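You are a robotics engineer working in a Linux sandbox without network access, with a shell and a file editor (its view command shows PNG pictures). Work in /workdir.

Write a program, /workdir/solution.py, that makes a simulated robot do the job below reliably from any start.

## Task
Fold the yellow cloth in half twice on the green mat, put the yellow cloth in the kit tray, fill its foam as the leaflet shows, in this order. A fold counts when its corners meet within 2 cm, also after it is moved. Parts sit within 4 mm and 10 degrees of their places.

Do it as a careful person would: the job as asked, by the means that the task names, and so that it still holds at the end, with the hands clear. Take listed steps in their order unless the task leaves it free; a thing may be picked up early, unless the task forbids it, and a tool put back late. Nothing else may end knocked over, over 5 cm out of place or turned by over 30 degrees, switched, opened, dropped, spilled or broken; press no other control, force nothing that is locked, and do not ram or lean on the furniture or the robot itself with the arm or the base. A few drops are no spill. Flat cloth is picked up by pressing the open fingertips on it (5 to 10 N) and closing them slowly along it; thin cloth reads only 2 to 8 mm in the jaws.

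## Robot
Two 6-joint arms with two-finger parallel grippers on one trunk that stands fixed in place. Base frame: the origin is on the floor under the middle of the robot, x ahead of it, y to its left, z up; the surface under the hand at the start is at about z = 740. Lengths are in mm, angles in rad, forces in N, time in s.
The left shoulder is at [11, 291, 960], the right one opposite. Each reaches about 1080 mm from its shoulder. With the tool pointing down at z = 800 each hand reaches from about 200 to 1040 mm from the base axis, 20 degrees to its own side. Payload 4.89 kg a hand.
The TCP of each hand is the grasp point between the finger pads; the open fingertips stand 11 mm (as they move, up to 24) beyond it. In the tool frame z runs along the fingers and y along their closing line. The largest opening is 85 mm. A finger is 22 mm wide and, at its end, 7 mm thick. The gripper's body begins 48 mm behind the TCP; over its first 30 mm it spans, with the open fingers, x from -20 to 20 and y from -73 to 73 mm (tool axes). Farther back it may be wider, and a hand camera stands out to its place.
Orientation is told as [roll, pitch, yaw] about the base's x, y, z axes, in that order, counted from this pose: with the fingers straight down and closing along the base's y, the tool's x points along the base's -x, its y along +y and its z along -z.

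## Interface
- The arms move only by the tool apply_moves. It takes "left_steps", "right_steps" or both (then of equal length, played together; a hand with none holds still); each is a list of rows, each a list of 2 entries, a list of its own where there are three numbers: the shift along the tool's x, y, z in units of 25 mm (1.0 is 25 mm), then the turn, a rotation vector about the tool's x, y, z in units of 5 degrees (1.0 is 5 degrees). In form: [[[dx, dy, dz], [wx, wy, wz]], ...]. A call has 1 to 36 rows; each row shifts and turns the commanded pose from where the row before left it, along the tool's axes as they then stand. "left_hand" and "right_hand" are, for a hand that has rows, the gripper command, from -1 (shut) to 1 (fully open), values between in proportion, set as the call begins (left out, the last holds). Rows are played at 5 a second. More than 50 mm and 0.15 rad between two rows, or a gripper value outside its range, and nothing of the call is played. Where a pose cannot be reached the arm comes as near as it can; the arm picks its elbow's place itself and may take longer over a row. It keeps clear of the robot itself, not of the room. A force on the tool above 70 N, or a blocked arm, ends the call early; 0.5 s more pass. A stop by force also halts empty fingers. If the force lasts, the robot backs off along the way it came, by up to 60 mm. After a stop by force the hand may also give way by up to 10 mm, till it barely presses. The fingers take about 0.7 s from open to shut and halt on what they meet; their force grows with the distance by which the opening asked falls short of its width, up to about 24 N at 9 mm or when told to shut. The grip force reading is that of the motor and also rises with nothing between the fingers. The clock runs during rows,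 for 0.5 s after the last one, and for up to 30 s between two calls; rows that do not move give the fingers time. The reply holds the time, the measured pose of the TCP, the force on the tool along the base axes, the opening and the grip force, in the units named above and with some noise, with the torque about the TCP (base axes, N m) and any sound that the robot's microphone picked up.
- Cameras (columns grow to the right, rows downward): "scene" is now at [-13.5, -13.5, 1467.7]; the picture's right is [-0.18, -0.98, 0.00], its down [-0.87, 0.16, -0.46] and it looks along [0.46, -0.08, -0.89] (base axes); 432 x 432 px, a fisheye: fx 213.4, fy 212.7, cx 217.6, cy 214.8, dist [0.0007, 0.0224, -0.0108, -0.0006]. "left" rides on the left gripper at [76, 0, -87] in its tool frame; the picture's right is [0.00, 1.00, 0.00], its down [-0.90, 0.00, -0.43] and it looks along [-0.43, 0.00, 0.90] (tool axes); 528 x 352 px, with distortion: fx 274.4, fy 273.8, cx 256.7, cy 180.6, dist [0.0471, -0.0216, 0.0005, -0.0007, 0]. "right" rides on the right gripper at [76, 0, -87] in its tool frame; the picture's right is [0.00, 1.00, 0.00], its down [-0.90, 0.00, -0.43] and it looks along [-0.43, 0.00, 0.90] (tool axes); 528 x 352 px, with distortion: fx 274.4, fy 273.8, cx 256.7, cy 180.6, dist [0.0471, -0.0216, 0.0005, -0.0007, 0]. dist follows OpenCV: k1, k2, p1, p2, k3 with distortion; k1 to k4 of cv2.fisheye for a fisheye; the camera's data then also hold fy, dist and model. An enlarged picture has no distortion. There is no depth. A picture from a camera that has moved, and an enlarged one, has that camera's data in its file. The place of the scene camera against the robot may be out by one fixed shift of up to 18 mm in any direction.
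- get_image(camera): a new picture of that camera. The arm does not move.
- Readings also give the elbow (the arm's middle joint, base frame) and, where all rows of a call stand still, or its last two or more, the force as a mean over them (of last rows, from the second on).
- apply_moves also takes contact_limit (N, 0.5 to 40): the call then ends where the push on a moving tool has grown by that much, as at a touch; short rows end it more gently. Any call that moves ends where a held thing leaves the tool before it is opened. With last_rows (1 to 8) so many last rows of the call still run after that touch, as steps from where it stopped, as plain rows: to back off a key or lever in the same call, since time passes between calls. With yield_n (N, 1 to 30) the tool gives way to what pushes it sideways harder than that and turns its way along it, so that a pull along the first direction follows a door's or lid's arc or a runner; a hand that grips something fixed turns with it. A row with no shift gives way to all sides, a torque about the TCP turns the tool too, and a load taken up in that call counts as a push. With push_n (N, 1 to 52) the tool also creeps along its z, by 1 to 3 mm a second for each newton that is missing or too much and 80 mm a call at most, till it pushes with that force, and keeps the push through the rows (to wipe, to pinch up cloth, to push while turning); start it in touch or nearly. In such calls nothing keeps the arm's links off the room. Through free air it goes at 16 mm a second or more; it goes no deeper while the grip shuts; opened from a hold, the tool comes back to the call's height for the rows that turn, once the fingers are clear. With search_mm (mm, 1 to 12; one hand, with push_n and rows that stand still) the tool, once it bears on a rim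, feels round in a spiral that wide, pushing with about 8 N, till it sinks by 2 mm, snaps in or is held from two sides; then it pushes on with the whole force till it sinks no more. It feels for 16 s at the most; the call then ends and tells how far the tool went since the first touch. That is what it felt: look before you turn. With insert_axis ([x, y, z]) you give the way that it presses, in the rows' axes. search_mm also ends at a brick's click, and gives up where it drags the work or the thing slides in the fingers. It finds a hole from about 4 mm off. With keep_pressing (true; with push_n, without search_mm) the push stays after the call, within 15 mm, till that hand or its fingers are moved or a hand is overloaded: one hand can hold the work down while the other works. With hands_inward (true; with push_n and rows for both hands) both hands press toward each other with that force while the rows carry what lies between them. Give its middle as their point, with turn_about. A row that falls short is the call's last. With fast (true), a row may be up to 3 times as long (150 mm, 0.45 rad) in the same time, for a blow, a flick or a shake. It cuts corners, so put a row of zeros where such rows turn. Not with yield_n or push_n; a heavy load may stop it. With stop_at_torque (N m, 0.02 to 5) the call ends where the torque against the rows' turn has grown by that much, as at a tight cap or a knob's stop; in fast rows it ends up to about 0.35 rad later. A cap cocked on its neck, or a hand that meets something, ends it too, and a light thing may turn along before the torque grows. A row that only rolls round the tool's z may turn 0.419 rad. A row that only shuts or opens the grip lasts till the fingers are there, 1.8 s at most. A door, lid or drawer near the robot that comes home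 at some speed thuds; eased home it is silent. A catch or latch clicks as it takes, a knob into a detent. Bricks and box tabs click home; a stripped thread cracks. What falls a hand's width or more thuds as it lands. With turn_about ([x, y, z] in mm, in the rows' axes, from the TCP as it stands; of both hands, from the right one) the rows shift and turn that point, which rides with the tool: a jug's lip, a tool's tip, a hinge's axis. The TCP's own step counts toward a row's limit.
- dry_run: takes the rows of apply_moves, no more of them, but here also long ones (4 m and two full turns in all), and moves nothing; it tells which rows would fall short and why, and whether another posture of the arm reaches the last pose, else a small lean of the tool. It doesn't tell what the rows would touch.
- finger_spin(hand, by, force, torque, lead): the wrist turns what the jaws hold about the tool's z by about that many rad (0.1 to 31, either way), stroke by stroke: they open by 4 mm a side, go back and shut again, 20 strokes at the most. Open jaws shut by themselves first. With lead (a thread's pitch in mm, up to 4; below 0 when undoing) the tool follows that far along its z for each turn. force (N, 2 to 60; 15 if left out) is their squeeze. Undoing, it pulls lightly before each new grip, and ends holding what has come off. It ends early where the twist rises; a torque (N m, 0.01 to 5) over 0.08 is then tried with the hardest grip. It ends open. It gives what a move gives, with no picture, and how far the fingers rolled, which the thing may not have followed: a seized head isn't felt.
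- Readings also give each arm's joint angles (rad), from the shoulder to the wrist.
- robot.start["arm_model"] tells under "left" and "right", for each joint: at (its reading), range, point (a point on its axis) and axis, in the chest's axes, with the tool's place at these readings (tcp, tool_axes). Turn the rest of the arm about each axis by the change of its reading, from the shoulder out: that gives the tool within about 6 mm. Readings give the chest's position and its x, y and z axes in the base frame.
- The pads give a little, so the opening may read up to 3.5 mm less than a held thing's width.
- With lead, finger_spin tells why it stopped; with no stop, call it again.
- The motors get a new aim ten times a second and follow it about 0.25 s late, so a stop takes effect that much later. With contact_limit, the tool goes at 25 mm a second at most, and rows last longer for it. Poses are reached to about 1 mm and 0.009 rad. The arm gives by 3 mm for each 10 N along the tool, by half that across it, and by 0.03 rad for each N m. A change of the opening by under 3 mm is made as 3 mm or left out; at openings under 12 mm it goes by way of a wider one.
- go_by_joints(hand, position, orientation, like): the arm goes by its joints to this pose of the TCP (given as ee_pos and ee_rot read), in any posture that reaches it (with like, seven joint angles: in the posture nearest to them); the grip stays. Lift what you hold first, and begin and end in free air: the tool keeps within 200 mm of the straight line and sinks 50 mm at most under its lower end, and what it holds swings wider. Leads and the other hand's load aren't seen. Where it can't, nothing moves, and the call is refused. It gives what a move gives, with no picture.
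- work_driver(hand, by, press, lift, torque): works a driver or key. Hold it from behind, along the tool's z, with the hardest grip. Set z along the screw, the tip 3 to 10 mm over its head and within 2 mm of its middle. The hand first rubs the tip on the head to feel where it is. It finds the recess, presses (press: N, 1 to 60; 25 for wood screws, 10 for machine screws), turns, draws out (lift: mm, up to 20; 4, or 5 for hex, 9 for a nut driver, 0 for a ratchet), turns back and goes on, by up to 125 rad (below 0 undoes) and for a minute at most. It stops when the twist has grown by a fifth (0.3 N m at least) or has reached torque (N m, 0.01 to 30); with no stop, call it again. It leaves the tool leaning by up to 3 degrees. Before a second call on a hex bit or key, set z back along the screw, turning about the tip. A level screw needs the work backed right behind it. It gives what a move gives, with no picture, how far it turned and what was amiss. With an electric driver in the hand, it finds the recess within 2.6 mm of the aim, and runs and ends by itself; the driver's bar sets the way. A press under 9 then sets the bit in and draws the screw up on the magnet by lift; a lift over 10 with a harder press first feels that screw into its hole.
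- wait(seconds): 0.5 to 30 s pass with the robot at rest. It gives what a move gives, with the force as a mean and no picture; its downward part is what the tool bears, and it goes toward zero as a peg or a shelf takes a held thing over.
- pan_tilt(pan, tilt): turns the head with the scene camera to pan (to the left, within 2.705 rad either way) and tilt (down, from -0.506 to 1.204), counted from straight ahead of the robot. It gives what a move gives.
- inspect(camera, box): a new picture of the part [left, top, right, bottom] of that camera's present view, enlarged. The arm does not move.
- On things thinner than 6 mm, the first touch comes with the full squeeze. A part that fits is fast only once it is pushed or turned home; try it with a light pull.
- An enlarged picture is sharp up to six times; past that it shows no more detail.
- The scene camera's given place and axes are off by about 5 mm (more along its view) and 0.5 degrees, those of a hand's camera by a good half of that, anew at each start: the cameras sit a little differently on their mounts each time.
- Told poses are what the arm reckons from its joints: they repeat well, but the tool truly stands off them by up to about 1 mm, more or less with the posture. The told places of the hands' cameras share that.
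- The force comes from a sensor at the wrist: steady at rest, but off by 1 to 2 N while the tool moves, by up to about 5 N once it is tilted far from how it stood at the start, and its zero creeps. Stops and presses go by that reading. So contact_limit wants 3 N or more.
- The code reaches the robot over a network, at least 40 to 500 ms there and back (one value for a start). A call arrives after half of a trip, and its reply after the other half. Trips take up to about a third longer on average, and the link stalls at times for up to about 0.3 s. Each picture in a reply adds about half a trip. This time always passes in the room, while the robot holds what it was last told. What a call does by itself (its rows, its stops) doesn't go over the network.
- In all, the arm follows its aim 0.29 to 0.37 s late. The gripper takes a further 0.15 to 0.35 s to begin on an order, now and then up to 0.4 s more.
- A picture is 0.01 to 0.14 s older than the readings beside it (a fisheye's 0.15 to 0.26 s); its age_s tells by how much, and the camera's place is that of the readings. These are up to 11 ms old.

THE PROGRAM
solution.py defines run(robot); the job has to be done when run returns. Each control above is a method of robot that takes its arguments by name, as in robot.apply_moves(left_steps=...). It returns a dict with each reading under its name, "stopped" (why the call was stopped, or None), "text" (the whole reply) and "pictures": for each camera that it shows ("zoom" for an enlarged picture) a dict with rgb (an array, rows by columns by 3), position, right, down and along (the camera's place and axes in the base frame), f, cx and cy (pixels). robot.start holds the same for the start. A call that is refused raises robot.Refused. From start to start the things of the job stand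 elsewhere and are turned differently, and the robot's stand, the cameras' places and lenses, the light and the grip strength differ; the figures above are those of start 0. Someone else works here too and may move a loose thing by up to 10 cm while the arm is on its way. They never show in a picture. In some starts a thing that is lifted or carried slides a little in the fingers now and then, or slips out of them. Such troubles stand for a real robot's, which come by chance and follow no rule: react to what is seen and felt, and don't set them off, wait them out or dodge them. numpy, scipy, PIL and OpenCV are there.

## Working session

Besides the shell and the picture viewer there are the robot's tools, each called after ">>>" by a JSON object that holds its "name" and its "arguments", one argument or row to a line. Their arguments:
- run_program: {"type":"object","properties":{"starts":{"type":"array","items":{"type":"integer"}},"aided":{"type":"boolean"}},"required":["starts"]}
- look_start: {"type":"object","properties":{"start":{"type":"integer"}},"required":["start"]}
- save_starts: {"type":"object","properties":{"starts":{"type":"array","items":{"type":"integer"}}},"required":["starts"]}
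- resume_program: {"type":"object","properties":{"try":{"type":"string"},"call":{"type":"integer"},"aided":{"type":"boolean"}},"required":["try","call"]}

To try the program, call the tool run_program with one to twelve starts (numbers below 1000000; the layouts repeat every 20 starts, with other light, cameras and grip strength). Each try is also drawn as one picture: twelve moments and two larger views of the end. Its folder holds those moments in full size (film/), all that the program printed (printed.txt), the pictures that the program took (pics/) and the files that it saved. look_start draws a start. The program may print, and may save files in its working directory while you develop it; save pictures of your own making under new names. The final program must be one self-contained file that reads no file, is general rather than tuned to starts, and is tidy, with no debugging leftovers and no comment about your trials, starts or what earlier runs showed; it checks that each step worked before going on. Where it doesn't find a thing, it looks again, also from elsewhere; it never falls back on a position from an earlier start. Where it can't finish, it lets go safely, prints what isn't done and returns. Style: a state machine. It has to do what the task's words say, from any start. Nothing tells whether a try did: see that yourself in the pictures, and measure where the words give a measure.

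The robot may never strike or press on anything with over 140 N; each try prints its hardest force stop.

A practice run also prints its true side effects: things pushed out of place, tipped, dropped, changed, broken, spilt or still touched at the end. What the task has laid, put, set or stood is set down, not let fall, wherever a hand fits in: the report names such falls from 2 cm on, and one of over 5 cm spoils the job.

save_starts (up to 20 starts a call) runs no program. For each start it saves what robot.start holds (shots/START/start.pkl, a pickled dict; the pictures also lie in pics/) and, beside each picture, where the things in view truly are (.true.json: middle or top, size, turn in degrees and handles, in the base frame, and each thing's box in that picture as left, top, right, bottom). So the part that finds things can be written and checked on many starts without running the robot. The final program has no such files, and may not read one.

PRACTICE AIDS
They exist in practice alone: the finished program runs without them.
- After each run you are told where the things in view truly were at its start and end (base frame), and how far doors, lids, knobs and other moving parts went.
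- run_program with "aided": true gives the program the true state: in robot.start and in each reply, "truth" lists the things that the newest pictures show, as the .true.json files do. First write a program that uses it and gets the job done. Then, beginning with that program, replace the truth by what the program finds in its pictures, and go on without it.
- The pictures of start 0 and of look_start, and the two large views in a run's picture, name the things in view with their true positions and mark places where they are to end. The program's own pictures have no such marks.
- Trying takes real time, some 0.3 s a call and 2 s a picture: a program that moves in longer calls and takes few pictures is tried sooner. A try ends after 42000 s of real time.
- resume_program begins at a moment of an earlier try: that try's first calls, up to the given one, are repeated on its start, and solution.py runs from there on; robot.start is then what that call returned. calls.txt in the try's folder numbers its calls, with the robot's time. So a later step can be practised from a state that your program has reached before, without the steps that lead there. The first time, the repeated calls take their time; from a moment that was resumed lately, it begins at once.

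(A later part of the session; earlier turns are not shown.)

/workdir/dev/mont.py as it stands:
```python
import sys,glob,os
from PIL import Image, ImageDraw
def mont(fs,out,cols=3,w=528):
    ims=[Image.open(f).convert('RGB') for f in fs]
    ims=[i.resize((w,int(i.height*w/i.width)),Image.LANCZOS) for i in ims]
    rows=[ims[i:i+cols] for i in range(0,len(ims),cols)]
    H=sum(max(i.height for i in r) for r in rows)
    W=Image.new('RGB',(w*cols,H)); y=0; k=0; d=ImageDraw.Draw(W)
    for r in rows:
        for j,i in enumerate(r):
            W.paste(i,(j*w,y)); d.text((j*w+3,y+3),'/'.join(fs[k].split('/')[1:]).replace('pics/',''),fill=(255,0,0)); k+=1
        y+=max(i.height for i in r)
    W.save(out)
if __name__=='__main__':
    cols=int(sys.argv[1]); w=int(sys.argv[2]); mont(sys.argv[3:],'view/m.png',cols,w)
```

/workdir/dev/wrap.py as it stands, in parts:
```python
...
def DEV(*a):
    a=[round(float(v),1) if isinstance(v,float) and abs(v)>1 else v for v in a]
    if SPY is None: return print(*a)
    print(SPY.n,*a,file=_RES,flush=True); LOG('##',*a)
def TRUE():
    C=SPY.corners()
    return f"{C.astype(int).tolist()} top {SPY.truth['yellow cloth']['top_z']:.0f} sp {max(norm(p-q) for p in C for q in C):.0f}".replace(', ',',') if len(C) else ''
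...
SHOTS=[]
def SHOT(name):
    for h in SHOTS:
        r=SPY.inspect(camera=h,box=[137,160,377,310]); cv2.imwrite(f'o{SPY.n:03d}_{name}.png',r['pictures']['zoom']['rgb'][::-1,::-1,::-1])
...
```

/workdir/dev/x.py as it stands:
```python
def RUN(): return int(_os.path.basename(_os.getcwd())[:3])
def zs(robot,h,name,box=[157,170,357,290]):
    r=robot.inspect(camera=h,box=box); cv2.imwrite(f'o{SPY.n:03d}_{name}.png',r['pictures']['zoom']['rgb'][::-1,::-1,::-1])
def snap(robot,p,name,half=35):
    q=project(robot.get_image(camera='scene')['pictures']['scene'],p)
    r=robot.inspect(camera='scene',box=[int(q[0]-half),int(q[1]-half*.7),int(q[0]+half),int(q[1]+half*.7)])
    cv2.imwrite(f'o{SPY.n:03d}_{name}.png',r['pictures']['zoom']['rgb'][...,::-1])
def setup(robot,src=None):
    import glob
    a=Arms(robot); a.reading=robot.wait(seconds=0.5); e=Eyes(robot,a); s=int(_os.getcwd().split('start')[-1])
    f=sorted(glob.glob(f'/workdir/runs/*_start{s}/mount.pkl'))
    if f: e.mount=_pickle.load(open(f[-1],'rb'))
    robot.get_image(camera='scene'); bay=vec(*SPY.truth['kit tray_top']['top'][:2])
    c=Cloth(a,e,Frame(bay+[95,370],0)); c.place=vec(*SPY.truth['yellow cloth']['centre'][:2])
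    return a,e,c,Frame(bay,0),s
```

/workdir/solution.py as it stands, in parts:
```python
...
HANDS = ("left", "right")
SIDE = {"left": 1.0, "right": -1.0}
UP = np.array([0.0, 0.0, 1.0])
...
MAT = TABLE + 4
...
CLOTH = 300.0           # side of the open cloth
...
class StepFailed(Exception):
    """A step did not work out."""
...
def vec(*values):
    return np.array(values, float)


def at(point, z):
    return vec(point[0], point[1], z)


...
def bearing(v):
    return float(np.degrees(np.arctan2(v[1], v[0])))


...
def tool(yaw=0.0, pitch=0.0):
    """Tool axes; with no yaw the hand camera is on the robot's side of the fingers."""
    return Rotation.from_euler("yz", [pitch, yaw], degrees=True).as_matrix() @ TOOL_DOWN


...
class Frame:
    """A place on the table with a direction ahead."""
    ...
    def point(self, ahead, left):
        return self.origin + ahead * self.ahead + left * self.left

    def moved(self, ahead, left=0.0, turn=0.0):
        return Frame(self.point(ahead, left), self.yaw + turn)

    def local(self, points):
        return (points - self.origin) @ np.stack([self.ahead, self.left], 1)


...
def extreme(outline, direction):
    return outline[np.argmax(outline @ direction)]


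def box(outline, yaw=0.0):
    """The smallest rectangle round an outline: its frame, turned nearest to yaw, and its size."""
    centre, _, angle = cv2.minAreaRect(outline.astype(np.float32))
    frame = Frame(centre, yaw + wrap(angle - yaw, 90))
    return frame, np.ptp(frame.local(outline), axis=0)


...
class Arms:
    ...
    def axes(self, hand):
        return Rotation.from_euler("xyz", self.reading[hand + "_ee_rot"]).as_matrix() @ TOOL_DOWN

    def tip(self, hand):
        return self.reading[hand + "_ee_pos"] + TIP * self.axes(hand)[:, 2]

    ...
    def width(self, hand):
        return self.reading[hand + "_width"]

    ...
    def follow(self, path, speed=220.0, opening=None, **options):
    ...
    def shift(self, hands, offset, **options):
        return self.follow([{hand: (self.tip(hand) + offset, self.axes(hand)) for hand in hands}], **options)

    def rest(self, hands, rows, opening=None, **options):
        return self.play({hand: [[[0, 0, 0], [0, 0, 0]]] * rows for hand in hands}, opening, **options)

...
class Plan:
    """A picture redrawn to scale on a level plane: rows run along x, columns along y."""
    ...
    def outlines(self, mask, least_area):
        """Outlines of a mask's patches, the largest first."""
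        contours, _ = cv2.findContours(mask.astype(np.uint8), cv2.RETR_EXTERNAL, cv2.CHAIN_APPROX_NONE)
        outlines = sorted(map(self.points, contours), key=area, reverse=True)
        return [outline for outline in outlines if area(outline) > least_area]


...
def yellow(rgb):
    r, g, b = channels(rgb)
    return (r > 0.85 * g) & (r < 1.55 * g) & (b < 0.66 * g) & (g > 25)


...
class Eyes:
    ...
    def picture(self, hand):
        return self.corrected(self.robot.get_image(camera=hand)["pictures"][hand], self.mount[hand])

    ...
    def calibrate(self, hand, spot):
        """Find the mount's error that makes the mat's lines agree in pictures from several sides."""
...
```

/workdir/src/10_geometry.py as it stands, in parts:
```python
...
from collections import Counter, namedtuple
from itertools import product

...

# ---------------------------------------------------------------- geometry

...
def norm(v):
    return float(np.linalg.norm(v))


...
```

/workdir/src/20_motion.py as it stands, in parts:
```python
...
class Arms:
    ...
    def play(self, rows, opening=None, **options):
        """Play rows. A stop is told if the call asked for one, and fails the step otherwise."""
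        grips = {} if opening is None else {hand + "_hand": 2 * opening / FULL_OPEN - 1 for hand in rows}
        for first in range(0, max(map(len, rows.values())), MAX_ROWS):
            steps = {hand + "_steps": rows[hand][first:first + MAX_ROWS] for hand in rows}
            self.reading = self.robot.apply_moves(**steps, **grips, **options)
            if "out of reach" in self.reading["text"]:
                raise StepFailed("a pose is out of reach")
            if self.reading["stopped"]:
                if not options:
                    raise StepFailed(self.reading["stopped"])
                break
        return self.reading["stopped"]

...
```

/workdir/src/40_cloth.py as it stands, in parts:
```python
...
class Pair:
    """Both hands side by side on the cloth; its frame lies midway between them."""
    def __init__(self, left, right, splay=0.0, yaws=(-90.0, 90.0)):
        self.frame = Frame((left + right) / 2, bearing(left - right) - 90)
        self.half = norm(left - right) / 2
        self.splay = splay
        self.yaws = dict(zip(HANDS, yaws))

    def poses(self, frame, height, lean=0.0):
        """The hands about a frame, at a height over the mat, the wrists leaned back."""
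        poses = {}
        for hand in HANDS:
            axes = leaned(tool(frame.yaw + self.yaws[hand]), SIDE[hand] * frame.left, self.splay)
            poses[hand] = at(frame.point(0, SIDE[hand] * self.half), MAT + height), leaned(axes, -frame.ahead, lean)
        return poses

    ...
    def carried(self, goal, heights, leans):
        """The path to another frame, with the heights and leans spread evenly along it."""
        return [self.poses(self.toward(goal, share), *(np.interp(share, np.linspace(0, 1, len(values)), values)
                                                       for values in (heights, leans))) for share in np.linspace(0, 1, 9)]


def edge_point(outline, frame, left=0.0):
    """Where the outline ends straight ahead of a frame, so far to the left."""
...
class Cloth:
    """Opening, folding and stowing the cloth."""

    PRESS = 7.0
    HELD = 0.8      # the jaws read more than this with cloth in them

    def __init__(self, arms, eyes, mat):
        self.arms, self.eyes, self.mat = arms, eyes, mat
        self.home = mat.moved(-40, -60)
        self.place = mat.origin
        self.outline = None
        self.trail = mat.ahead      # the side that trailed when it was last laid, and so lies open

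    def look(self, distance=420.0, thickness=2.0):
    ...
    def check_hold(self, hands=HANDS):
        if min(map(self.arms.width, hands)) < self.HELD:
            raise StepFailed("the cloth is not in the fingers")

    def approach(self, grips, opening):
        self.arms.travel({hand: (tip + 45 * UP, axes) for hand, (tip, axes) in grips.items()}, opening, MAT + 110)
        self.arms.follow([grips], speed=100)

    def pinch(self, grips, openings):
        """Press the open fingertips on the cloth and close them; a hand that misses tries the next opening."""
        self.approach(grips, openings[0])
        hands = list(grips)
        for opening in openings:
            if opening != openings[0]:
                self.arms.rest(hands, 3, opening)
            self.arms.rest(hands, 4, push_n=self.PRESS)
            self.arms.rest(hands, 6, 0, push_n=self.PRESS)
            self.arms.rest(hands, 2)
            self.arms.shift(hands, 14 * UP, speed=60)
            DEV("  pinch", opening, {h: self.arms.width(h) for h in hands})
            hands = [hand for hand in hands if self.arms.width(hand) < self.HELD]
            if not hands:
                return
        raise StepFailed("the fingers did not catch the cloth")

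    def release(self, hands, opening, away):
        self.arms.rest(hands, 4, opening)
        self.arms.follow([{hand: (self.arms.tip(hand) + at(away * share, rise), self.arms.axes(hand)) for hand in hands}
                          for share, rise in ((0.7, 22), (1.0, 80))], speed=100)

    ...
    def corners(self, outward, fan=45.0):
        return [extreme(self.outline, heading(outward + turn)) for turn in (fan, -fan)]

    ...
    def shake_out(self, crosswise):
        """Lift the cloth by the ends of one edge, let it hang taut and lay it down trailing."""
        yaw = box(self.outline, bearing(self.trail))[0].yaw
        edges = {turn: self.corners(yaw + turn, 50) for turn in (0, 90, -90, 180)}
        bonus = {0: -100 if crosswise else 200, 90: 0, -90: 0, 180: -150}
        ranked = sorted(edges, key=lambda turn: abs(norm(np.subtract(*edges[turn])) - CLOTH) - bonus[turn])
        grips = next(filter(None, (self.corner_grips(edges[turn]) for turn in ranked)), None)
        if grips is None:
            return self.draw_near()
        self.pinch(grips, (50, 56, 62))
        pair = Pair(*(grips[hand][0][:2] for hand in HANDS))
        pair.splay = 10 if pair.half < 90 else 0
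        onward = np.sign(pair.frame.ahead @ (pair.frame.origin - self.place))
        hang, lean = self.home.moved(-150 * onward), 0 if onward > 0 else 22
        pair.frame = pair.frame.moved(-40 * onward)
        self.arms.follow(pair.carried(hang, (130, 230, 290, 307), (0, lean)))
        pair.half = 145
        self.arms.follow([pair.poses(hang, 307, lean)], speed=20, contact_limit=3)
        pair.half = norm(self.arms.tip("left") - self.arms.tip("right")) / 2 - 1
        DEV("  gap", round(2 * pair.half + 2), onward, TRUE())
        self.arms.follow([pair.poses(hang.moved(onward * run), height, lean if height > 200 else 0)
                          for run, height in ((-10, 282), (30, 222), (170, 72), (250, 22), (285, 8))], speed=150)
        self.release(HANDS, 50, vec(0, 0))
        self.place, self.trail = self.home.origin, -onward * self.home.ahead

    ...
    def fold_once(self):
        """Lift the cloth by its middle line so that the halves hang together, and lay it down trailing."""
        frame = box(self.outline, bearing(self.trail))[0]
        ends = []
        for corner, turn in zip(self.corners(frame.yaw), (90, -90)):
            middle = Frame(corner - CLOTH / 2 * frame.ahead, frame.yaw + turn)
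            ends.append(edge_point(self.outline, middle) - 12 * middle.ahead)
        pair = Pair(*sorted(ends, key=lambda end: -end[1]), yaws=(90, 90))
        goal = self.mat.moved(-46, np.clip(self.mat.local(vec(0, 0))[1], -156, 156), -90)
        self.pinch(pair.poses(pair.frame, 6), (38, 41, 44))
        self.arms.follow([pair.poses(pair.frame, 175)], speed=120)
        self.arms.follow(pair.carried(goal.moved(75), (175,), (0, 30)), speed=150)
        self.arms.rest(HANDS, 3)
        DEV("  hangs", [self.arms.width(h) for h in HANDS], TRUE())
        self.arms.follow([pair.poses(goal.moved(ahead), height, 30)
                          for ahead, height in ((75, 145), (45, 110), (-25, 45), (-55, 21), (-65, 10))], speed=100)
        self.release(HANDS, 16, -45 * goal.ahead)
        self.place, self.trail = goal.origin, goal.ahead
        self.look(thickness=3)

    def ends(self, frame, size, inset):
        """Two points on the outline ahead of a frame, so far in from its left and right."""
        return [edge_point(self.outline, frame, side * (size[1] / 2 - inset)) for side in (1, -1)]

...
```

View /workdir/view/m.png

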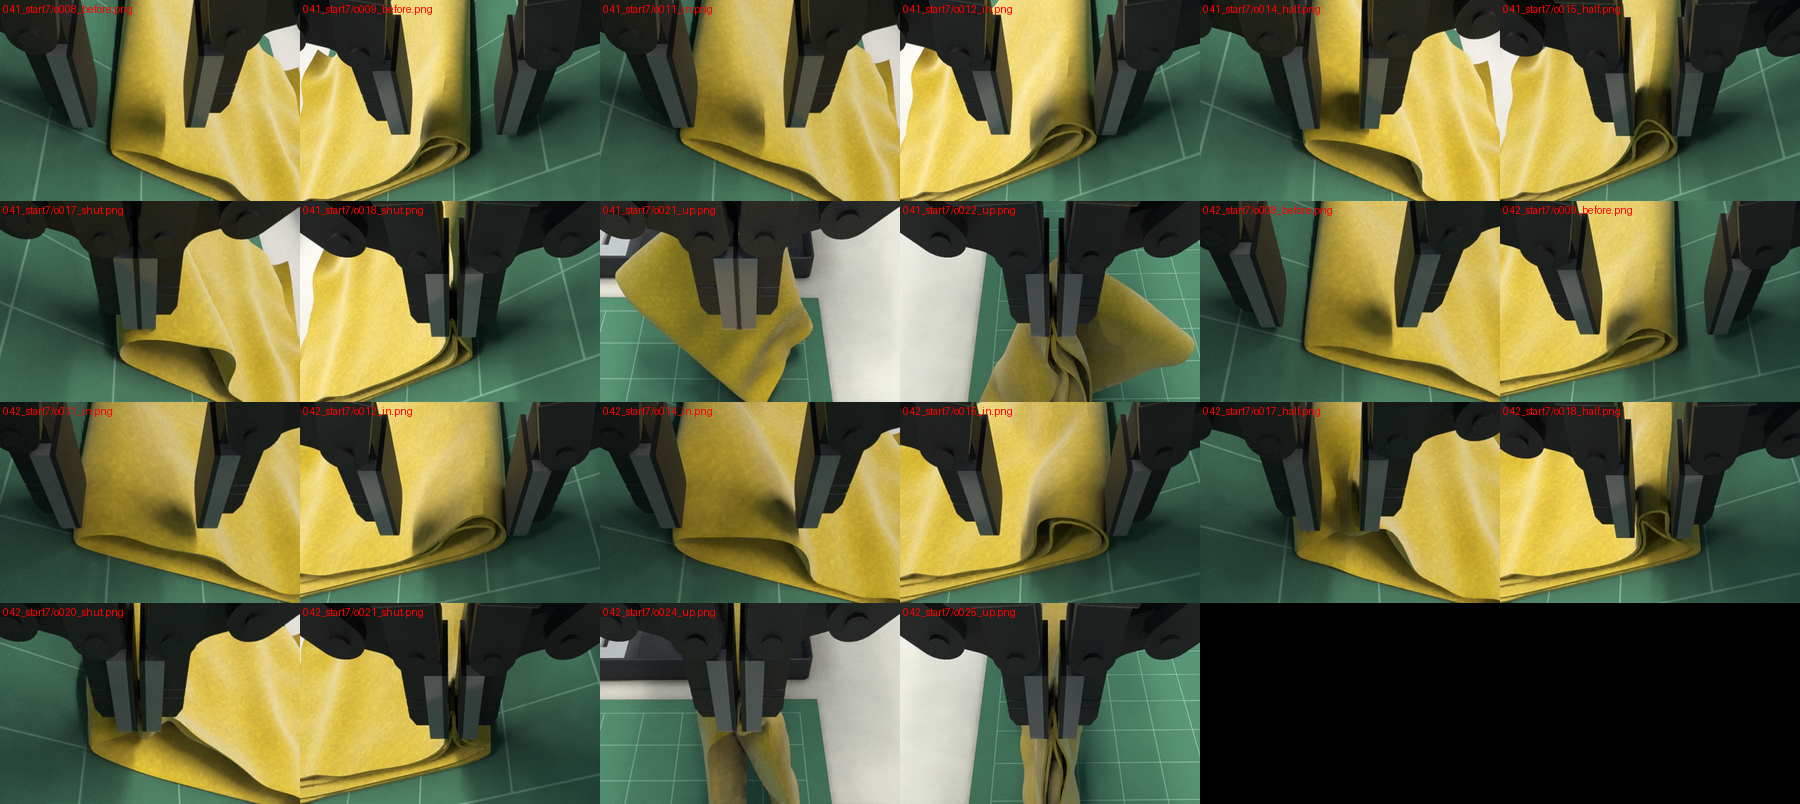

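```bash
cd /workdir
python3 - <<'E'
p='src/40_cloth.py'; s=open(p).read()
a=s.index('    def ends(')
s=s[:a]+'''    def near_ends(self, inset):
        """Two points on the near edge, so far in from its left and right."""
        frame, size = box(self.outline, self.mat.yaw + 180)
        return [edge_point(self.outline, frame, side * (size[1] / 2 - inset)) for side in (-1, 1)]

    def gather(self, pair, lean):
        """Take all layers at an edge: the outer fingers push it along the mat into an arch, up to the inner ones."""
        self.approach(pair.poses(pair.frame.moved(17), 4 + lean / 2, lean), 44)
        self.arms.rest(HANDS, 6, push_n=5)
        for opening, run in ((44, 14), (32, 5), (22, 5), (13, 4), (0, 4)):
            self.arms.shift(HANDS, at(run * pair.frame.ahead, 0), speed=10, opening=opening, push_n=4)
            if opening in (44, 22, 0): SHOT(f"g{opening}")
        DEV("  shut", [self.arms.width(h) for h in HANDS], [pair.frame.local(self.arms.tip(h)[:2]) for h in HANDS], pair.half, TRUE())
        self.check_hold()
        pair.frame = pair.frame.moved(self.BITE)

    def corner_below(self, hand, end):
        """The corner on a hand's side of the cloth's far end, seen while the hand carries the near end."""
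        plan = Plan(self.eyes.picture(hand), end.point(0, SIDE[hand] * CLOTH / 4), 55, MAT + 3, 0.5)
        for outline in plan.outlines(yellow(plan.rgb), 400):
            return extreme(outline, SIDE[hand] * end.left + end.ahead)
        raise StepFailed("the cloth has moved during the fold")

    def fold_twice(self):
        """Take the near end, draw the cloth straight and carry that end over to the far one."""
        pair = Pair(*self.near_ends(15), splay=6)
        self.gather(pair, 8)
        start = Frame(pair.frame.point(-max(25, pair.frame.origin[0] - 490), 0), self.mat.yaw)
        self.arms.follow(pair.carried(start, (10,), (8,)), speed=90)
        self.arms.follow([pair.poses(start.moved(run), height, lean) for run, height, lean in
                          ((25, 42, 0), (100, 96, -10), (155, 66, -20))], speed=90)
        self.arms.rest(HANDS, 1)
        fold, hems = (self.corner_below(hand, start.moved(CLOTH - self.BITE)) for hand in HANDS)
        goal = Frame(hems, bearing(fold - hems) - 90).moved(-self.BITE, pair.half + 11)
        DEV("  goal", fold, hems, goal.yaw, start.local(hems), start.local(fold), TRUE())
        self.arms.follow([pair.poses(goal.moved(ahead), height, -25) for ahead, height in ((-8, 26), (0, 15))], speed=90)
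        self.unroll(goal.ahead)
        self.place, self.trail = goal.point(self.BITE - CLOTH / 4, 0), goal.ahead
        self.look(300, 8)

    def unroll(self, onward):
        """Let a gathered edge go so that it falls open ahead."""
        self.arms.rest(HANDS, 4, 24)
        SHOT("open")
        self.arms.follow([{hand: (self.arms.tip(hand) + at(run * onward, rise), self.arms.axes(hand)) for hand in HANDS}
                          for run, rise in ((14, 10), (45, 20), (55, 40))], speed=50)

    def stow(self, bay):
        """Take the folded cloth by its second fold and draw it over the foam into the tray."""
        pair = Pair(*self.near_ends(16), splay=10, yaws=(-90, -90))
        self.gather(pair, 13)
        self.arms.follow([pair.poses(pair.frame.moved(15), 45, 13), pair.poses(pair.frame.moved(40), 150, 20)], speed=100)
        self.arms.follow([pair.poses(bay.moved(135), 150, 25)], speed=120)
        self.arms.rest(HANDS, 3)
        DEV("  hangs", [self.arms.width(h) for h in HANDS], TRUE())
        self.arms.follow([pair.poses(bay.moved(ahead), height, 25) for ahead, height in
                          ((130, 120), (100, 100), (60, 70), (10, 35), (-15, 18), (-25, 10))], speed=70)
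        DEV("  laid", TRUE())
        self.unroll(-bay.ahead)
        self.place, self.trail = bay.origin, bay.ahead
        self.look(300, 8)


'''
s=s.replace('''    HELD = 0.8 ''','''    BITE = 49.0     # so much of the cloth goes into the jaws when an edge is gathered
    HELD = 0.8 ''')
open(p,'w').write(s)
E
cat > dev/h2.py <<'E'
def run(robot):
    a,e,c,bay,s=setup(robot); SHOTS[:]=HANDS
    if not e.mount['right'].any(): e.calibrate('right',c.mat.point(-110,-20))
    _pickle.dump(e.mount,open('mount.pkl','wb'))
    try: c.look(thickness=3); c.fold_twice(); c.stow(bay)
    except StepFailed as x: DEV('FAILED',x)
E
cat src/*.py dev/x.py dev/h2.py dev/wrap.py > solution.py; tail -12 runs/040_start5/log.txt | cut -c1-250
```

```text
     l [520.7, 390.2, 994.2] [  0.2   0.  -40.1] F[0.5, 0.4, 0.5] w0.0 g22.9
     r [585.1, 220.0, 879.1] [  0.2   0.  120.1] F[-0.5, 0.0, 0.8] w0.0 g21.0
     C [[484,-41,749],[487,-41,750],[777,-38,758],[779,-37,757]] top 758 sp 295
22 t=261.1 r=101 calibrate  {right_steps: 1}
     r [585.5, 219.7, 879.0] [  0.2   0.  120. ] F[-0.6, -0.4, 0.3] w0.0 g20.7
     C [[484,-41,749],[487,-41,750],[777,-38,758],[779,-37,757]] top 758 sp 295
23 t=261.1 r=101 calibrate>picture get_image {camera: right}
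24 t=267.3 r=106 calibrate>travel  {left_steps: 26, right_steps: 26, left_hand: -1.0, right_hand: -1.0}
     l [519.7, 390.9, 994.3] [  0.2   0.  -40. ] F[0.6, 0.4, 0.3] w0.0 g22.8
     r [582.3, 186.5, 977.4] [-0.6 18.  58.5] F[0.1, -0.9, -0.3] w0.0 g20.6
     right hand out of reach, approached as far as the arm can: row 25 (row 25: joint 3 at its end (1 is at the shoulder); short by 24.0 mm and 0.017 rad)
     C [[484,-41,749],[487,-41,750],[777,-38,758],[779,-37,757]] top 758 sp 295
```

>>> {"name": "resume_program", "arguments": {
  "try": "039_start7",
  "call": 82,
  "aided": true
}}

```text
start 7: the program ran to its end; ended at 243 s after 20 calls; force stops 1, the hardest at 82 N; side effects: microfibre is still touched; picture: runs/043_start7/film.png
truly, at the start (base frame, mm): yellow cloth middle [765.0, 146.0, 757.0], its own corners [[730.0, 194.0, 753.0], [685.0, 139.0, 745.0], [878.0, 97.0, 745.0], [870.0, 256.0, 746.0]], 40% lying open; green mat top [775.0, 130.0, 744.0], turned 90.0 degrees; kit tray top [680.0, -240.0, 744.0], turned -90.0 degrees; blue spray bottle middle [670.0, -499.0, 789.0], turned -94.0 degrees; red primer bottle middle [824.0, -427.0, 774.0], turned 78.0 degrees; green wax tube middle [504.0, -442.0, 780.0], turned 160.0 degrees; pocket squeegee middle [609.0, -395.0, 789.0], turned -90.0 degrees; felt block middle [756.0, -433.0, 770.0], turned 24.0 degrees; kit tray middle [730.0, -240.0, 755.0], turned -90.0 degrees
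truly, at the end (base frame, mm): yellow cloth middle [733.0, 0.0, 747.0], its own corners [[879.0, -68.0, 746.0], [583.0, -62.0, 751.0], [592.0, -55.0, 747.0], [875.0, -70.0, 747.0]], 48% lying open; green mat top [775.0, 130.0, 744.0], turned 90.0 degrees; kit tray top [680.0, -240.0, 744.0], turned -90.0 degrees; red primer bottle middle [824.0, -427.0, 774.0], turned 78.0 degrees; green wax tube middle [504.0, -442.0, 780.0], turned 160.0 degrees; pocket squeegee middle [609.0, -395.0, 789.0], turned -90.0 degrees; felt block middle [756.0, -433.0, 770.0], turned 24.0 degrees; kit tray middle [730.0, -240.0, 755.0], turned -90.0 degrees
```

```bash
cd /workdir && cat runs/043*/res.txt; python3 dev/mont.py 6 300 $(ls runs/043*/o*.png | grep -v look) $(ls runs/043*/o*look.png | tail -2)
```

```text
5 look 44449 [301. 153.] -0.20389556884765625 [[879,-68,746],[582,-68,748],[580,-69,750],[877,-69,747]] top 753 sp 299
19   shut [3.9, 59.5] [array([49.2, 60.1]), array([ 25. , -59.9])] 61.3 [[879,-68,746],[583,-62,751],[594,-61,747],[875,-70,747]] top 766 sp 296
20 FAILED stopped in row 3 (right hand): the force on the tool passed its limit at 82 N (the readings are from after the stop); the commanded pose is now the measured one
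```

View /workdir/view/m.png

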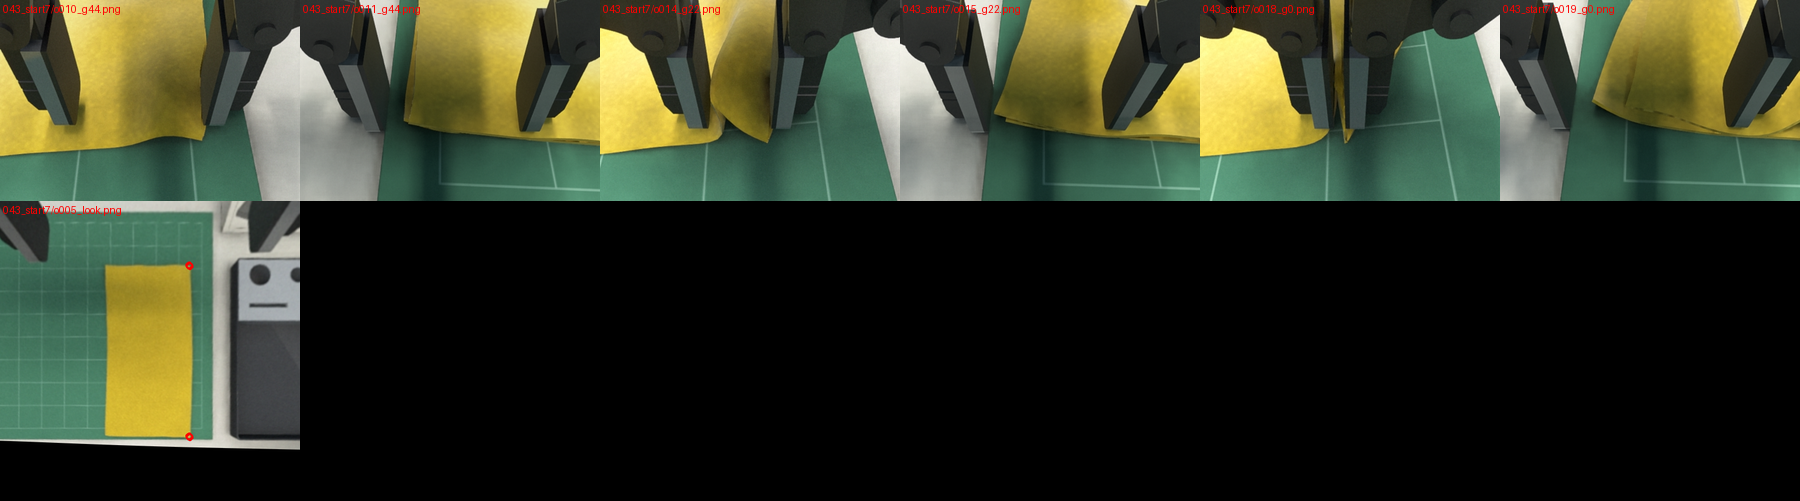

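```bash
cd /workdir && python3 - <<'E'
p='src/40_cloth.py'; s=open(p).read()
s=s.replace('''self.mat.moved(-46, np.clip(self.mat.local(vec(0, 0))[1], -156, 156), -90)''','''self.mat.moved(-22, np.clip(30 - self.mat.origin[1], -150, 150), -90)''')
s=s.replace('''pair.frame.origin[0] - 490''','''pair.frame.origin[0] - 510''')
s=s.replace('''        if min(map(self.arms.width, hands)) < self.HELD:''','''        if not all(self.HELD < self.arms.width(hand) < 14 for hand in hands):''')
open(p,'w').write(s)
E
cat > dev/h2.py <<'E'
def run(robot):
    a,e,c,bay,s=setup(robot); SHOTS[:]=HANDS
    c.trail=vec({7:1,1:1,3:-1,5:-1}[s],0); c.look(); c.fold_once()
    if not e.mount['right'].any(): e.calibrate('right',c.mat.point(-140,-30))
    _pickle.dump(e.mount,open('mount.pkl','wb')); DEV('FOLD2')
    try: c.fold_twice(); c.stow(bay)
    except StepFailed as x: DEV('FAILED',x)
E
cat src/*.py dev/x.py dev/h2.py dev/wrap.py > solution.py
```

```text
(no output)
```

>>> {"name": "resume_program", "arguments": {
  "try": "010_start7",
  "call": 62,
  "aided": true
}}

```text
start 7: the program ran to its end; ended at 235 s after 44 calls; force stops 0; side effects: none; picture: runs/044_start7/film.png
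truly, at the start (base frame, mm): yellow cloth middle [765.0, 146.0, 757.0], its own corners [[730.0, 194.0, 753.0], [685.0, 139.0, 745.0], [878.0, 97.0, 745.0], [870.0, 256.0, 746.0]], 40% lying open; green mat top [775.0, 130.0, 744.0], turned 90.0 degrees; kit tray top [680.0, -240.0, 744.0], turned -90.0 degrees; blue spray bottle middle [670.0, -499.0, 789.0], turned -94.0 degrees; red primer bottle middle [824.0, -427.0, 774.0], turned 78.0 degrees; green wax tube middle [504.0, -442.0, 780.0], turned 160.0 degrees; pocket squeegee middle [609.0, -395.0, 789.0], turned -90.0 degrees; felt block middle [756.0, -433.0, 770.0], turned 24.0 degrees; kit tray middle [730.0, -240.0, 755.0], turned -90.0 degrees
truly, at the end (base frame, mm): yellow cloth middle [697.0, 57.0, 749.0], its own corners [[793.0, -5.0, 746.0], [621.0, 49.0, 774.0], [768.0, -6.0, 752.0], [791.0, -6.0, 747.0]], 29% lying open; blue spray bottle middle [670.0, -499.0, 789.0], turned -94.0 degrees; green wax tube middle [504.0, -442.0, 780.0], turned 160.0 degrees; kit tray middle [730.0, -240.0, 755.0], turned -90.0 degrees; cleaning kit leaflet middle [1034.0, -335.0, 873.0], turned -90.0 degrees
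```

```bash
cd /workdir && cat runs/044*/res.txt; python3 dev/mont.py 6 300 $(ls runs/044*/o*.png | grep -v look) $(ls runs/044*/o*look.png | tail -2)
```

```text
5 look 79788 [270. 307.] -0.90460205078125 [[615,218,746],[613,-80,745],[853,-80,745],[855,217,745]] top 760 sp 383
11   pinch 38 {'left': 2.9, 'right': 2.9}
14   hangs [2.9, 2.9] [[905,-49,787],[608,-54,791],[604,-56,790],[901,-49,792]] top 930 sp 301
20 look 44370 [301. 153.] 0.0 [[903,-39,746],[606,-39,748],[604,-39,750],[901,-39,747]] top 753 sp 299
20 FOLD2
34   shut [3.9, 1.6] [array([49.5, 60.3]), array([ 49.8, -60.7])] 61.5 [[903,-39,746],[649,-38,744],[652,-36,759],[901,-39,747]] top 777 sp 254
39   goal [765.5 139.5] [790.  -6.] 9.6 [280. -39.] [255.5 106.5] [[793,-5,746],[597,6,762],[670,-35,824],[791,-5,747]] top 825 sp 197
44 FAILED a pose is out of reach
```

View /workdir/view/m.png

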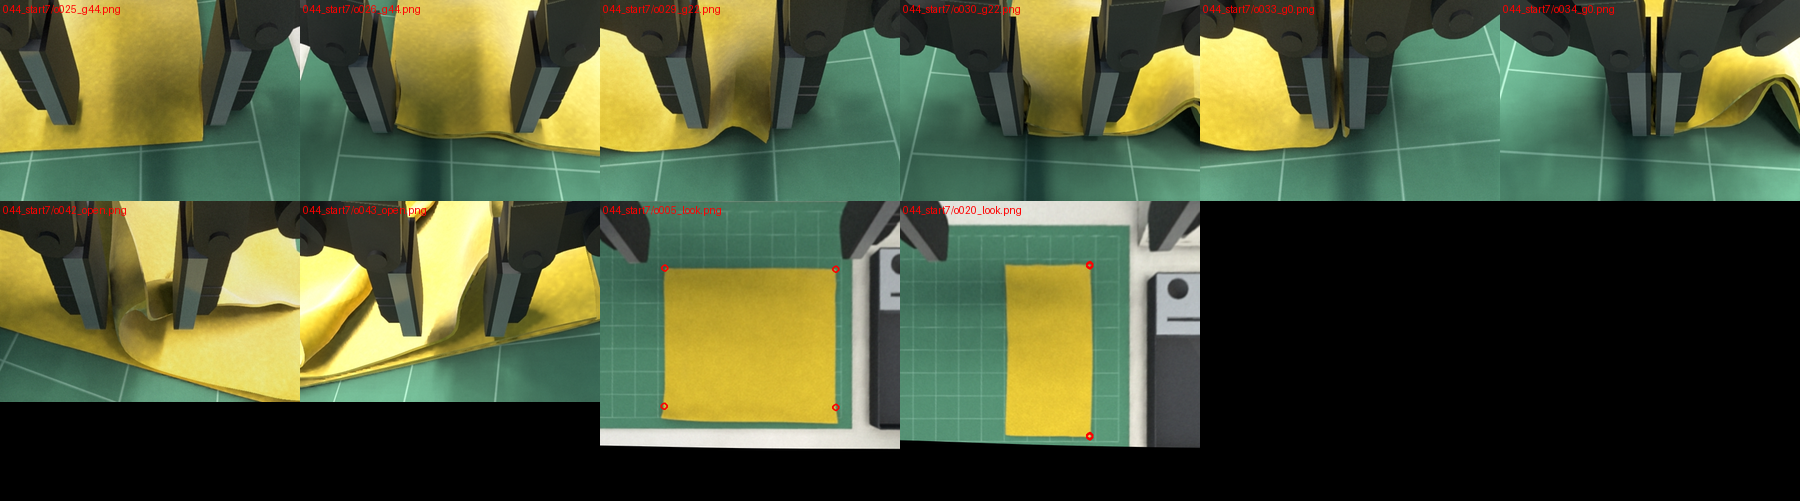

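```bash
cd /workdir && cp src/40_cloth.py dev/cloth_v2.txt
cat > dev/h4.py <<'E'
def run(robot):
    a,e,c,bay,s=setup(robot); SHOTS[:]=['right']; k=RUN()-45
    if not e.mount['right'].any(): e.calibrate('right',c.mat.point(-140,-30))
    _pickle.dump(e.mount,open('mount.pkl','wb'))
    c.look(thickness=3)
    frame=box(c.outline,-90)[0]; middle=Frame(np.mean(c.corners(frame.yaw),0),frame.yaw); u=frame.ahead
    F,M=edge_point(c.outline,middle),edge_point(c.outline,middle.moved(0,0,180)); DEV(F,M)
    ins,pull=[(30,0),(45,6)][k%2]
    c.pinch({'right':(at(F-ins*u,MAT+9),tool(frame.yaw+90))},(40,44,48)); SHOT('pleat')
    if pull: a.shift(['right'],at(-pull*u,0),speed=30)
    a.shift(['right'],-6*UP,speed=30)
    c.release(['right'],14,vec(0,0)); DEV(TRUE())
    pair=Pair(M+12*u,F+1*u,splay=3)
    c.approach(pair.poses(pair.frame,10),38); SHOT('bare')
    c.pinch(pair.poses(pair.frame,10),(39,42,45)); SHOTS[:]=HANDS; SHOT('held'); DEV(TRUE())
    a.follow([pair.poses(pair.frame,175,15)],speed=120); a.rest(HANDS,3); SHOT('up'); DEV('up',TRUE()); snap(robot,at(pair.frame.origin,840),'scene',25)
    g=Frame(pair.frame.origin,0).moved(-40)
    a.follow([pair.poses(g.moved(x),z,30) for x,z in ((110,175),(95,140),(55,105),(-25,45),(-55,21),(-65,12))],speed=90); SHOT('laid')
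    c.release(HANDS,18,-45*g.ahead); c.place=g.origin; c.look(300,8)
E
cat src/*.py dev/x.py dev/h4.py dev/wrap.py > solution.py
```

```text
(no output)
```

>>> {"name": "resume_program", "arguments": {
  "try": "044_start7",
  "call": 82,
  "aided": true
}}

```text
start 7: the program ran to its end; ended at 276 s after 45 calls; force stops 0; side effects: none; picture: runs/045_start7/film.png
truly, at the start (base frame, mm): yellow cloth middle [765.0, 146.0, 757.0], its own corners [[730.0, 194.0, 753.0], [685.0, 139.0, 745.0], [878.0, 97.0, 745.0], [870.0, 256.0, 746.0]], 40% lying open; green mat top [775.0, 130.0, 744.0], turned 90.0 degrees; kit tray top [680.0, -240.0, 744.0], turned -90.0 degrees; blue spray bottle middle [670.0, -499.0, 789.0], turned -94.0 degrees; red primer bottle middle [824.0, -427.0, 774.0], turned 78.0 degrees; green wax tube middle [504.0, -442.0, 780.0], turned 160.0 degrees; pocket squeegee middle [609.0, -395.0, 789.0], turned -90.0 degrees; felt block middle [756.0, -433.0, 770.0], turned 24.0 degrees; kit tray middle [730.0, -240.0, 755.0], turned -90.0 degrees
truly, at the end (base frame, mm): yellow cloth middle [727.0, 62.0, 758.0], its own corners [[798.0, 47.0, 747.0], [759.0, 64.0, 745.0], [779.0, -39.0, 745.0], [780.0, -33.0, 746.0]], 33% lying open; green mat top [775.0, 130.0, 744.0], turned 90.0 degrees; kit tray top [680.0, -240.0, 744.0], turned -90.0 degrees; blue spray bottle middle [670.0, -499.0, 789.0], turned -94.0 degrees; red primer bottle middle [824.0, -427.0, 774.0], turned 78.0 degrees; green wax tube middle [504.0, -442.0, 780.0], turned 160.0 degrees; pocket squeegee middle [609.0, -395.0, 789.0], turned -90.0 degrees; felt block middle [756.0, -433.0, 770.0], turned 24.0 degrees; kit tray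 middle [730.0, -240.0, 755.0], turned -90.0 degrees
```

>>> {"name": "resume_program", "arguments": {
  "try": "044_start7",
  "call": 82,
  "aided": true
}}

```text
start 7: the program crashed; ended at 246 s after 25 calls; force stops 0; side effects: microfibre is still touched; picture: runs/046_start7/film.png
truly, at the start (base frame, mm): yellow cloth middle [765.0, 146.0, 757.0], its own corners [[730.0, 194.0, 753.0], [685.0, 139.0, 745.0], [878.0, 97.0, 745.0], [870.0, 256.0, 746.0]], 40% lying open; green mat top [775.0, 130.0, 744.0], turned 90.0 degrees; kit tray top [680.0, -240.0, 744.0], turned -90.0 degrees; blue spray bottle middle [670.0, -499.0, 789.0], turned -94.0 degrees; red primer bottle middle [824.0, -427.0, 774.0], turned 78.0 degrees; green wax tube middle [504.0, -442.0, 780.0], turned 160.0 degrees; pocket squeegee middle [609.0, -395.0, 789.0], turned -90.0 degrees; felt block middle [756.0, -433.0, 770.0], turned 24.0 degrees; kit tray middle [730.0, -240.0, 755.0], turned -90.0 degrees
truly, at the end (base frame, mm): yellow cloth middle [753.0, 23.0, 749.0], its own corners [[885.0, -50.0, 746.0], [620.0, -46.0, 748.0], [621.0, -52.0, 748.0], [881.0, -54.0, 746.0]], 46% lying open; green mat top [775.0, 130.0, 744.0], turned 90.0 degrees; kit tray top [680.0, -240.0, 744.0], turned -90.0 degrees; red primer bottle middle [824.0, -427.0, 774.0], turned 78.0 degrees; kit tray middle [730.0, -240.0, 755.0], turned -90.0 degrees; cleaning kit leaflet middle [1034.0, -335.0, 873.0], turned -90.0 degrees
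Traceback (most recent call last):
  File "solution.py", line 799, in run
    _run(SPY)
    ~~~~^^^^^
  File "solution.py", line 737, in run
    c.pinch(pair.poses(pair.frame,10),(39,42,45)); SHOTS[:]=HANDS; SHOT('held'); DEV(TRUE())
    ~~~~~~~^^^^^^^^^^^^^^^^^^^^^^^^^^^^^^^^^^^^^^
  File "solution.py", line 540, in pinch
    self.arms.shift(hands, 14 * UP, speed=60)
    ~~~~~~~~~~~~~~~^^^^^^^^^^^^^^^^^^^^^^^^^^
  File "solution.py", line 257, in shift
    return self.follow([{hand: (self.tip(hand) + offset, self.axes(hand)) for hand in hands}], **options)
           ~~~~~~~~~~~^^^^^^^^^^^^^^^^^^^^^^^^^^^^^^^^^^^^^^^^^^^^^^^^^^^^^^^^^^^^^^^^^^^^^^^^^^^^^^^^^^^
  File "solution.py", line 254, in follow
    return self.play(rows, opening, **options)
           ~~~~~~~~~^^^^^^^^^^^^^^^^^^^^^^^^^^
  File "solution.py", line 240, in play
    raise StepFailed(self.reading["stopped"])
<run_path>.StepFailed: stopped in row 3 (left hand): the held thing left the tool; the commanded pose is now the measured one
```

```bash
cd /workdir && cat runs/04[56]*/res.txt; python3 dev/mont.py 5 330 $(ls runs/04[56]*/o*.png | grep -v 005_look)
```

```text
5 look 44334 [301. 152.] 0.0 [[903,-39,746],[606,-39,748],[604,-39,750],[901,-39,747]] top 753 sp 299
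5 [752. -44.] [752. 105.]
11   pinch 40 {'right': 2.3}
15 [[903,-39,749],[606,-40,748],[609,-50,745],[898,-46,745]] top 761 sp 297
24   pinch 39 {'left': 0.0, 'right': 2.3}
29   pinch 42 {'left': 2.1}
31 [[903,-30,748],[607,-34,752],[622,-46,745],[881,-41,745]] top 776 sp 296
35 up [[743,38,749],[727,38,749],[751,-30,785],[757,-31,793]] top 935 sp 87
45 look 28272 [184. 213.] 0.0 [[798,47,747],[759,64,745],[779,-39,745],[780,-33,746]] top 792 sp 105
5 look 44396 [301. 153.] 0.0 [[903,-39,746],[606,-39,748],[604,-39,750],[901,-39,747]] top 753 sp 299
5 [752. -45.] [752. 104.]
11   pinch 40 {'right': 2.1}
16 [[903,-39,748],[606,-39,750],[613,-50,745],[893,-47,745]] top 763 sp 297
```

View /workdir/view/m.png

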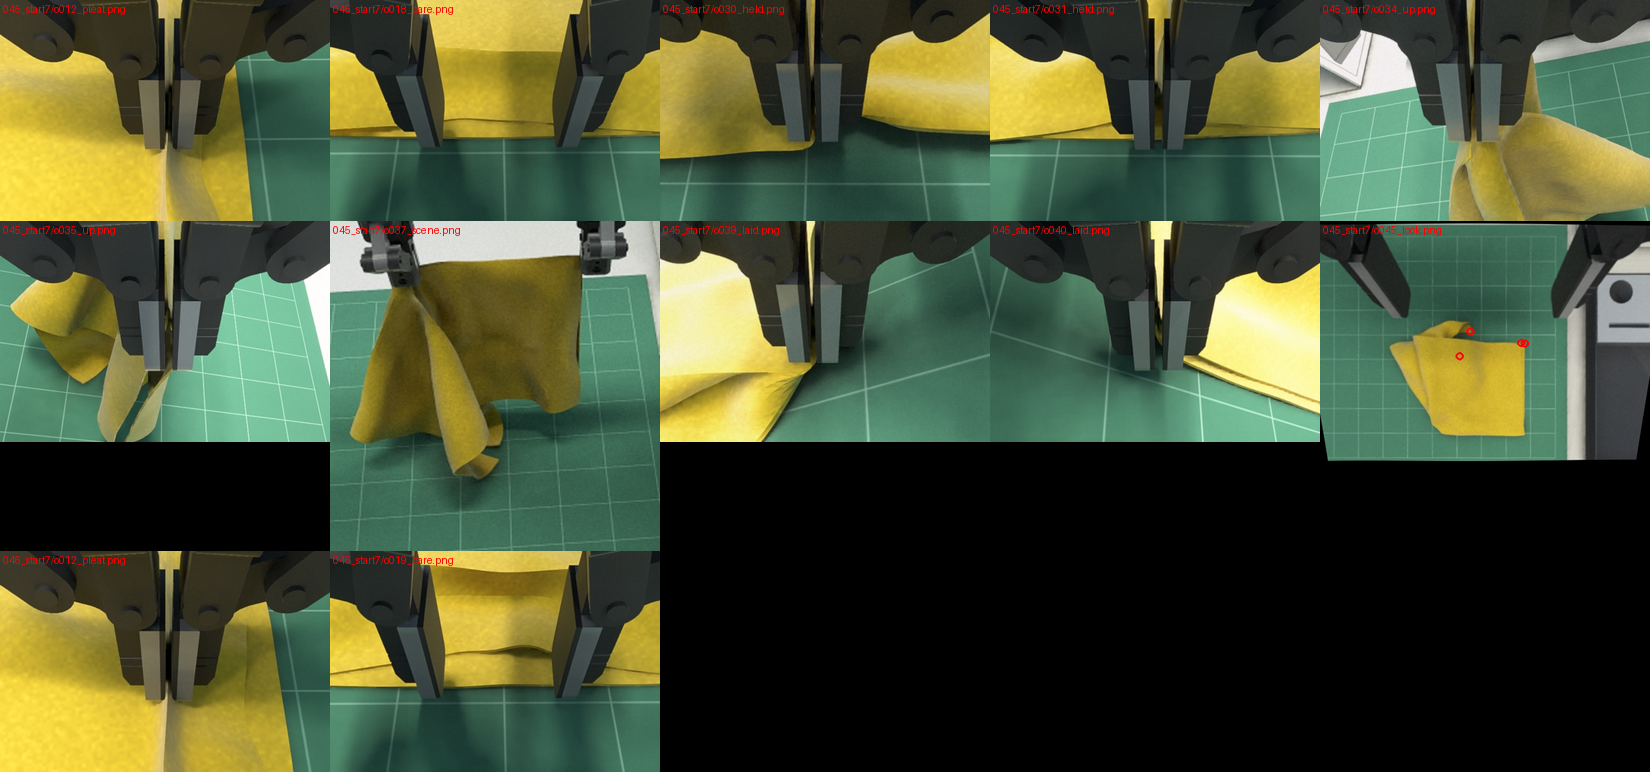

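```bash
cd /workdir && python3 - <<'E'
p='src/10_geometry.py'; s=open(p).read()
s=s.replace('''# ---------------------------------------------------------------- geometry''','''class HoldLost(StepFailed):
    """What the fingers held has left them."""


# ---------------------------------------------------------------- geometry''')
s=s.replace('from itertools import product','from contextlib import suppress\nfrom itertools import product')
open(p,'w').write(s)
p='src/20_motion.py'; s=open(p).read()
s=s.replace('''            if self.reading["stopped"]:
                if not options:''','''            if self.reading["stopped"]:
                if "left the tool" in self.reading["stopped"]:
                    raise HoldLost(self.reading["stopped"])
                if not options:''')
open(p,'w').write(s)
p='src/40_cloth.py'; s=open(p).read()
s=s.replace('''            self.arms.rest(hands, 6, 0, push_n=self.PRESS)
            self.arms.rest(hands, 2)
            self.arms.shift(hands, 14 * UP, speed=60)
''','''            with suppress(HoldLost):
                self.arms.rest(hands, 6, 0, push_n=self.PRESS)
                self.arms.rest(hands, 2)
                self.arms.shift(hands, 14 * UP, speed=60)
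''')
s=s.replace('''        self.splay = splay
''','''        self.splay = dict(zip(HANDS, np.broadcast_to(splay, 2)))
''').replace('SIDE[hand] * frame.left, self.splay)','SIDE[hand] * frame.left, self.splay[hand])')
s=s.replace('''        pair = Pair(*(grips[hand][0][:2] for hand in HANDS))
        pair.splay = 10 if pair.half < 90 else 0
''','''        left, right = (grips[hand][0][:2] for hand in HANDS)
        pair = Pair(left, right, 10 if norm(left - right) < 180 else 0)
''')
open(p,'w').write(s)
p='dev/h4.py'; s=open(p).read()
s=s.replace("ins,pull=[(30,0),(45,6)][k%2]","ins,pull=45,7")
s=s.replace("pair=Pair(M+12*u,F+1*u,splay=3)","pair=[Pair(M+10*u,F+1*u,splay=(10,3)),Pair(M+10*u,F-14*u,splay=(14,16))][k%2]")
s=s.replace("pair.frame,10)","pair.frame,12)")
open(p,'w').write(s)
E
cat src/*.py dev/x.py dev/h4.py dev/wrap.py > solution.py
```

```text
(no output)
```

>>> {"name": "resume_program", "arguments": {
  "try": "044_start7",
  "call": 82,
  "aided": true
}}

```text
start 7: the program ran to its end; ended at 282 s after 46 calls; force stops 0; side effects: none; picture: runs/047_start7/film.png
truly, at the start (base frame, mm): yellow cloth middle [765.0, 146.0, 757.0], its own corners [[730.0, 194.0, 753.0], [685.0, 139.0, 745.0], [878.0, 97.0, 745.0], [870.0, 256.0, 746.0]], 40% lying open; green mat top [775.0, 130.0, 744.0], turned 90.0 degrees; kit tray top [680.0, -240.0, 744.0], turned -90.0 degrees; blue spray bottle middle [670.0, -499.0, 789.0], turned -94.0 degrees; red primer bottle middle [824.0, -427.0, 774.0], turned 78.0 degrees; green wax tube middle [504.0, -442.0, 780.0], turned 160.0 degrees; pocket squeegee middle [609.0, -395.0, 789.0], turned -90.0 degrees; felt block middle [756.0, -433.0, 770.0], turned 24.0 degrees; kit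 tray middle [730.0, -240.0, 755.0], turned -90.0 degrees
truly, at the end (base frame, mm): yellow cloth middle [708.0, 28.0, 750.0], its own corners [[783.0, -46.0, 751.0], [768.0, -27.0, 745.0], [766.0, -37.0, 745.0], [779.0, -31.0, 749.0]], 26% lying open; green mat top [775.0, 130.0, 744.0], turned 90.0 degrees; kit tray top [680.0, -240.0, 744.0], turned -90.0 degrees; blue spray bottle middle [670.0, -499.0, 789.0], turned -94.0 degrees; red primer bottle middle [824.0, -427.0, 774.0], turned 78.0 degrees; green wax tube middle [504.0, -442.0, 780.0], turned 160.0 degrees; pocket squeegee middle [609.0, -395.0, 789.0], turned -90.0 degrees; felt block middle [756.0, -433.0, 770.0], turned 24.0 degrees; kit tray middle [730.0, -240.0, 755.0], turned -90.0 degrees
```

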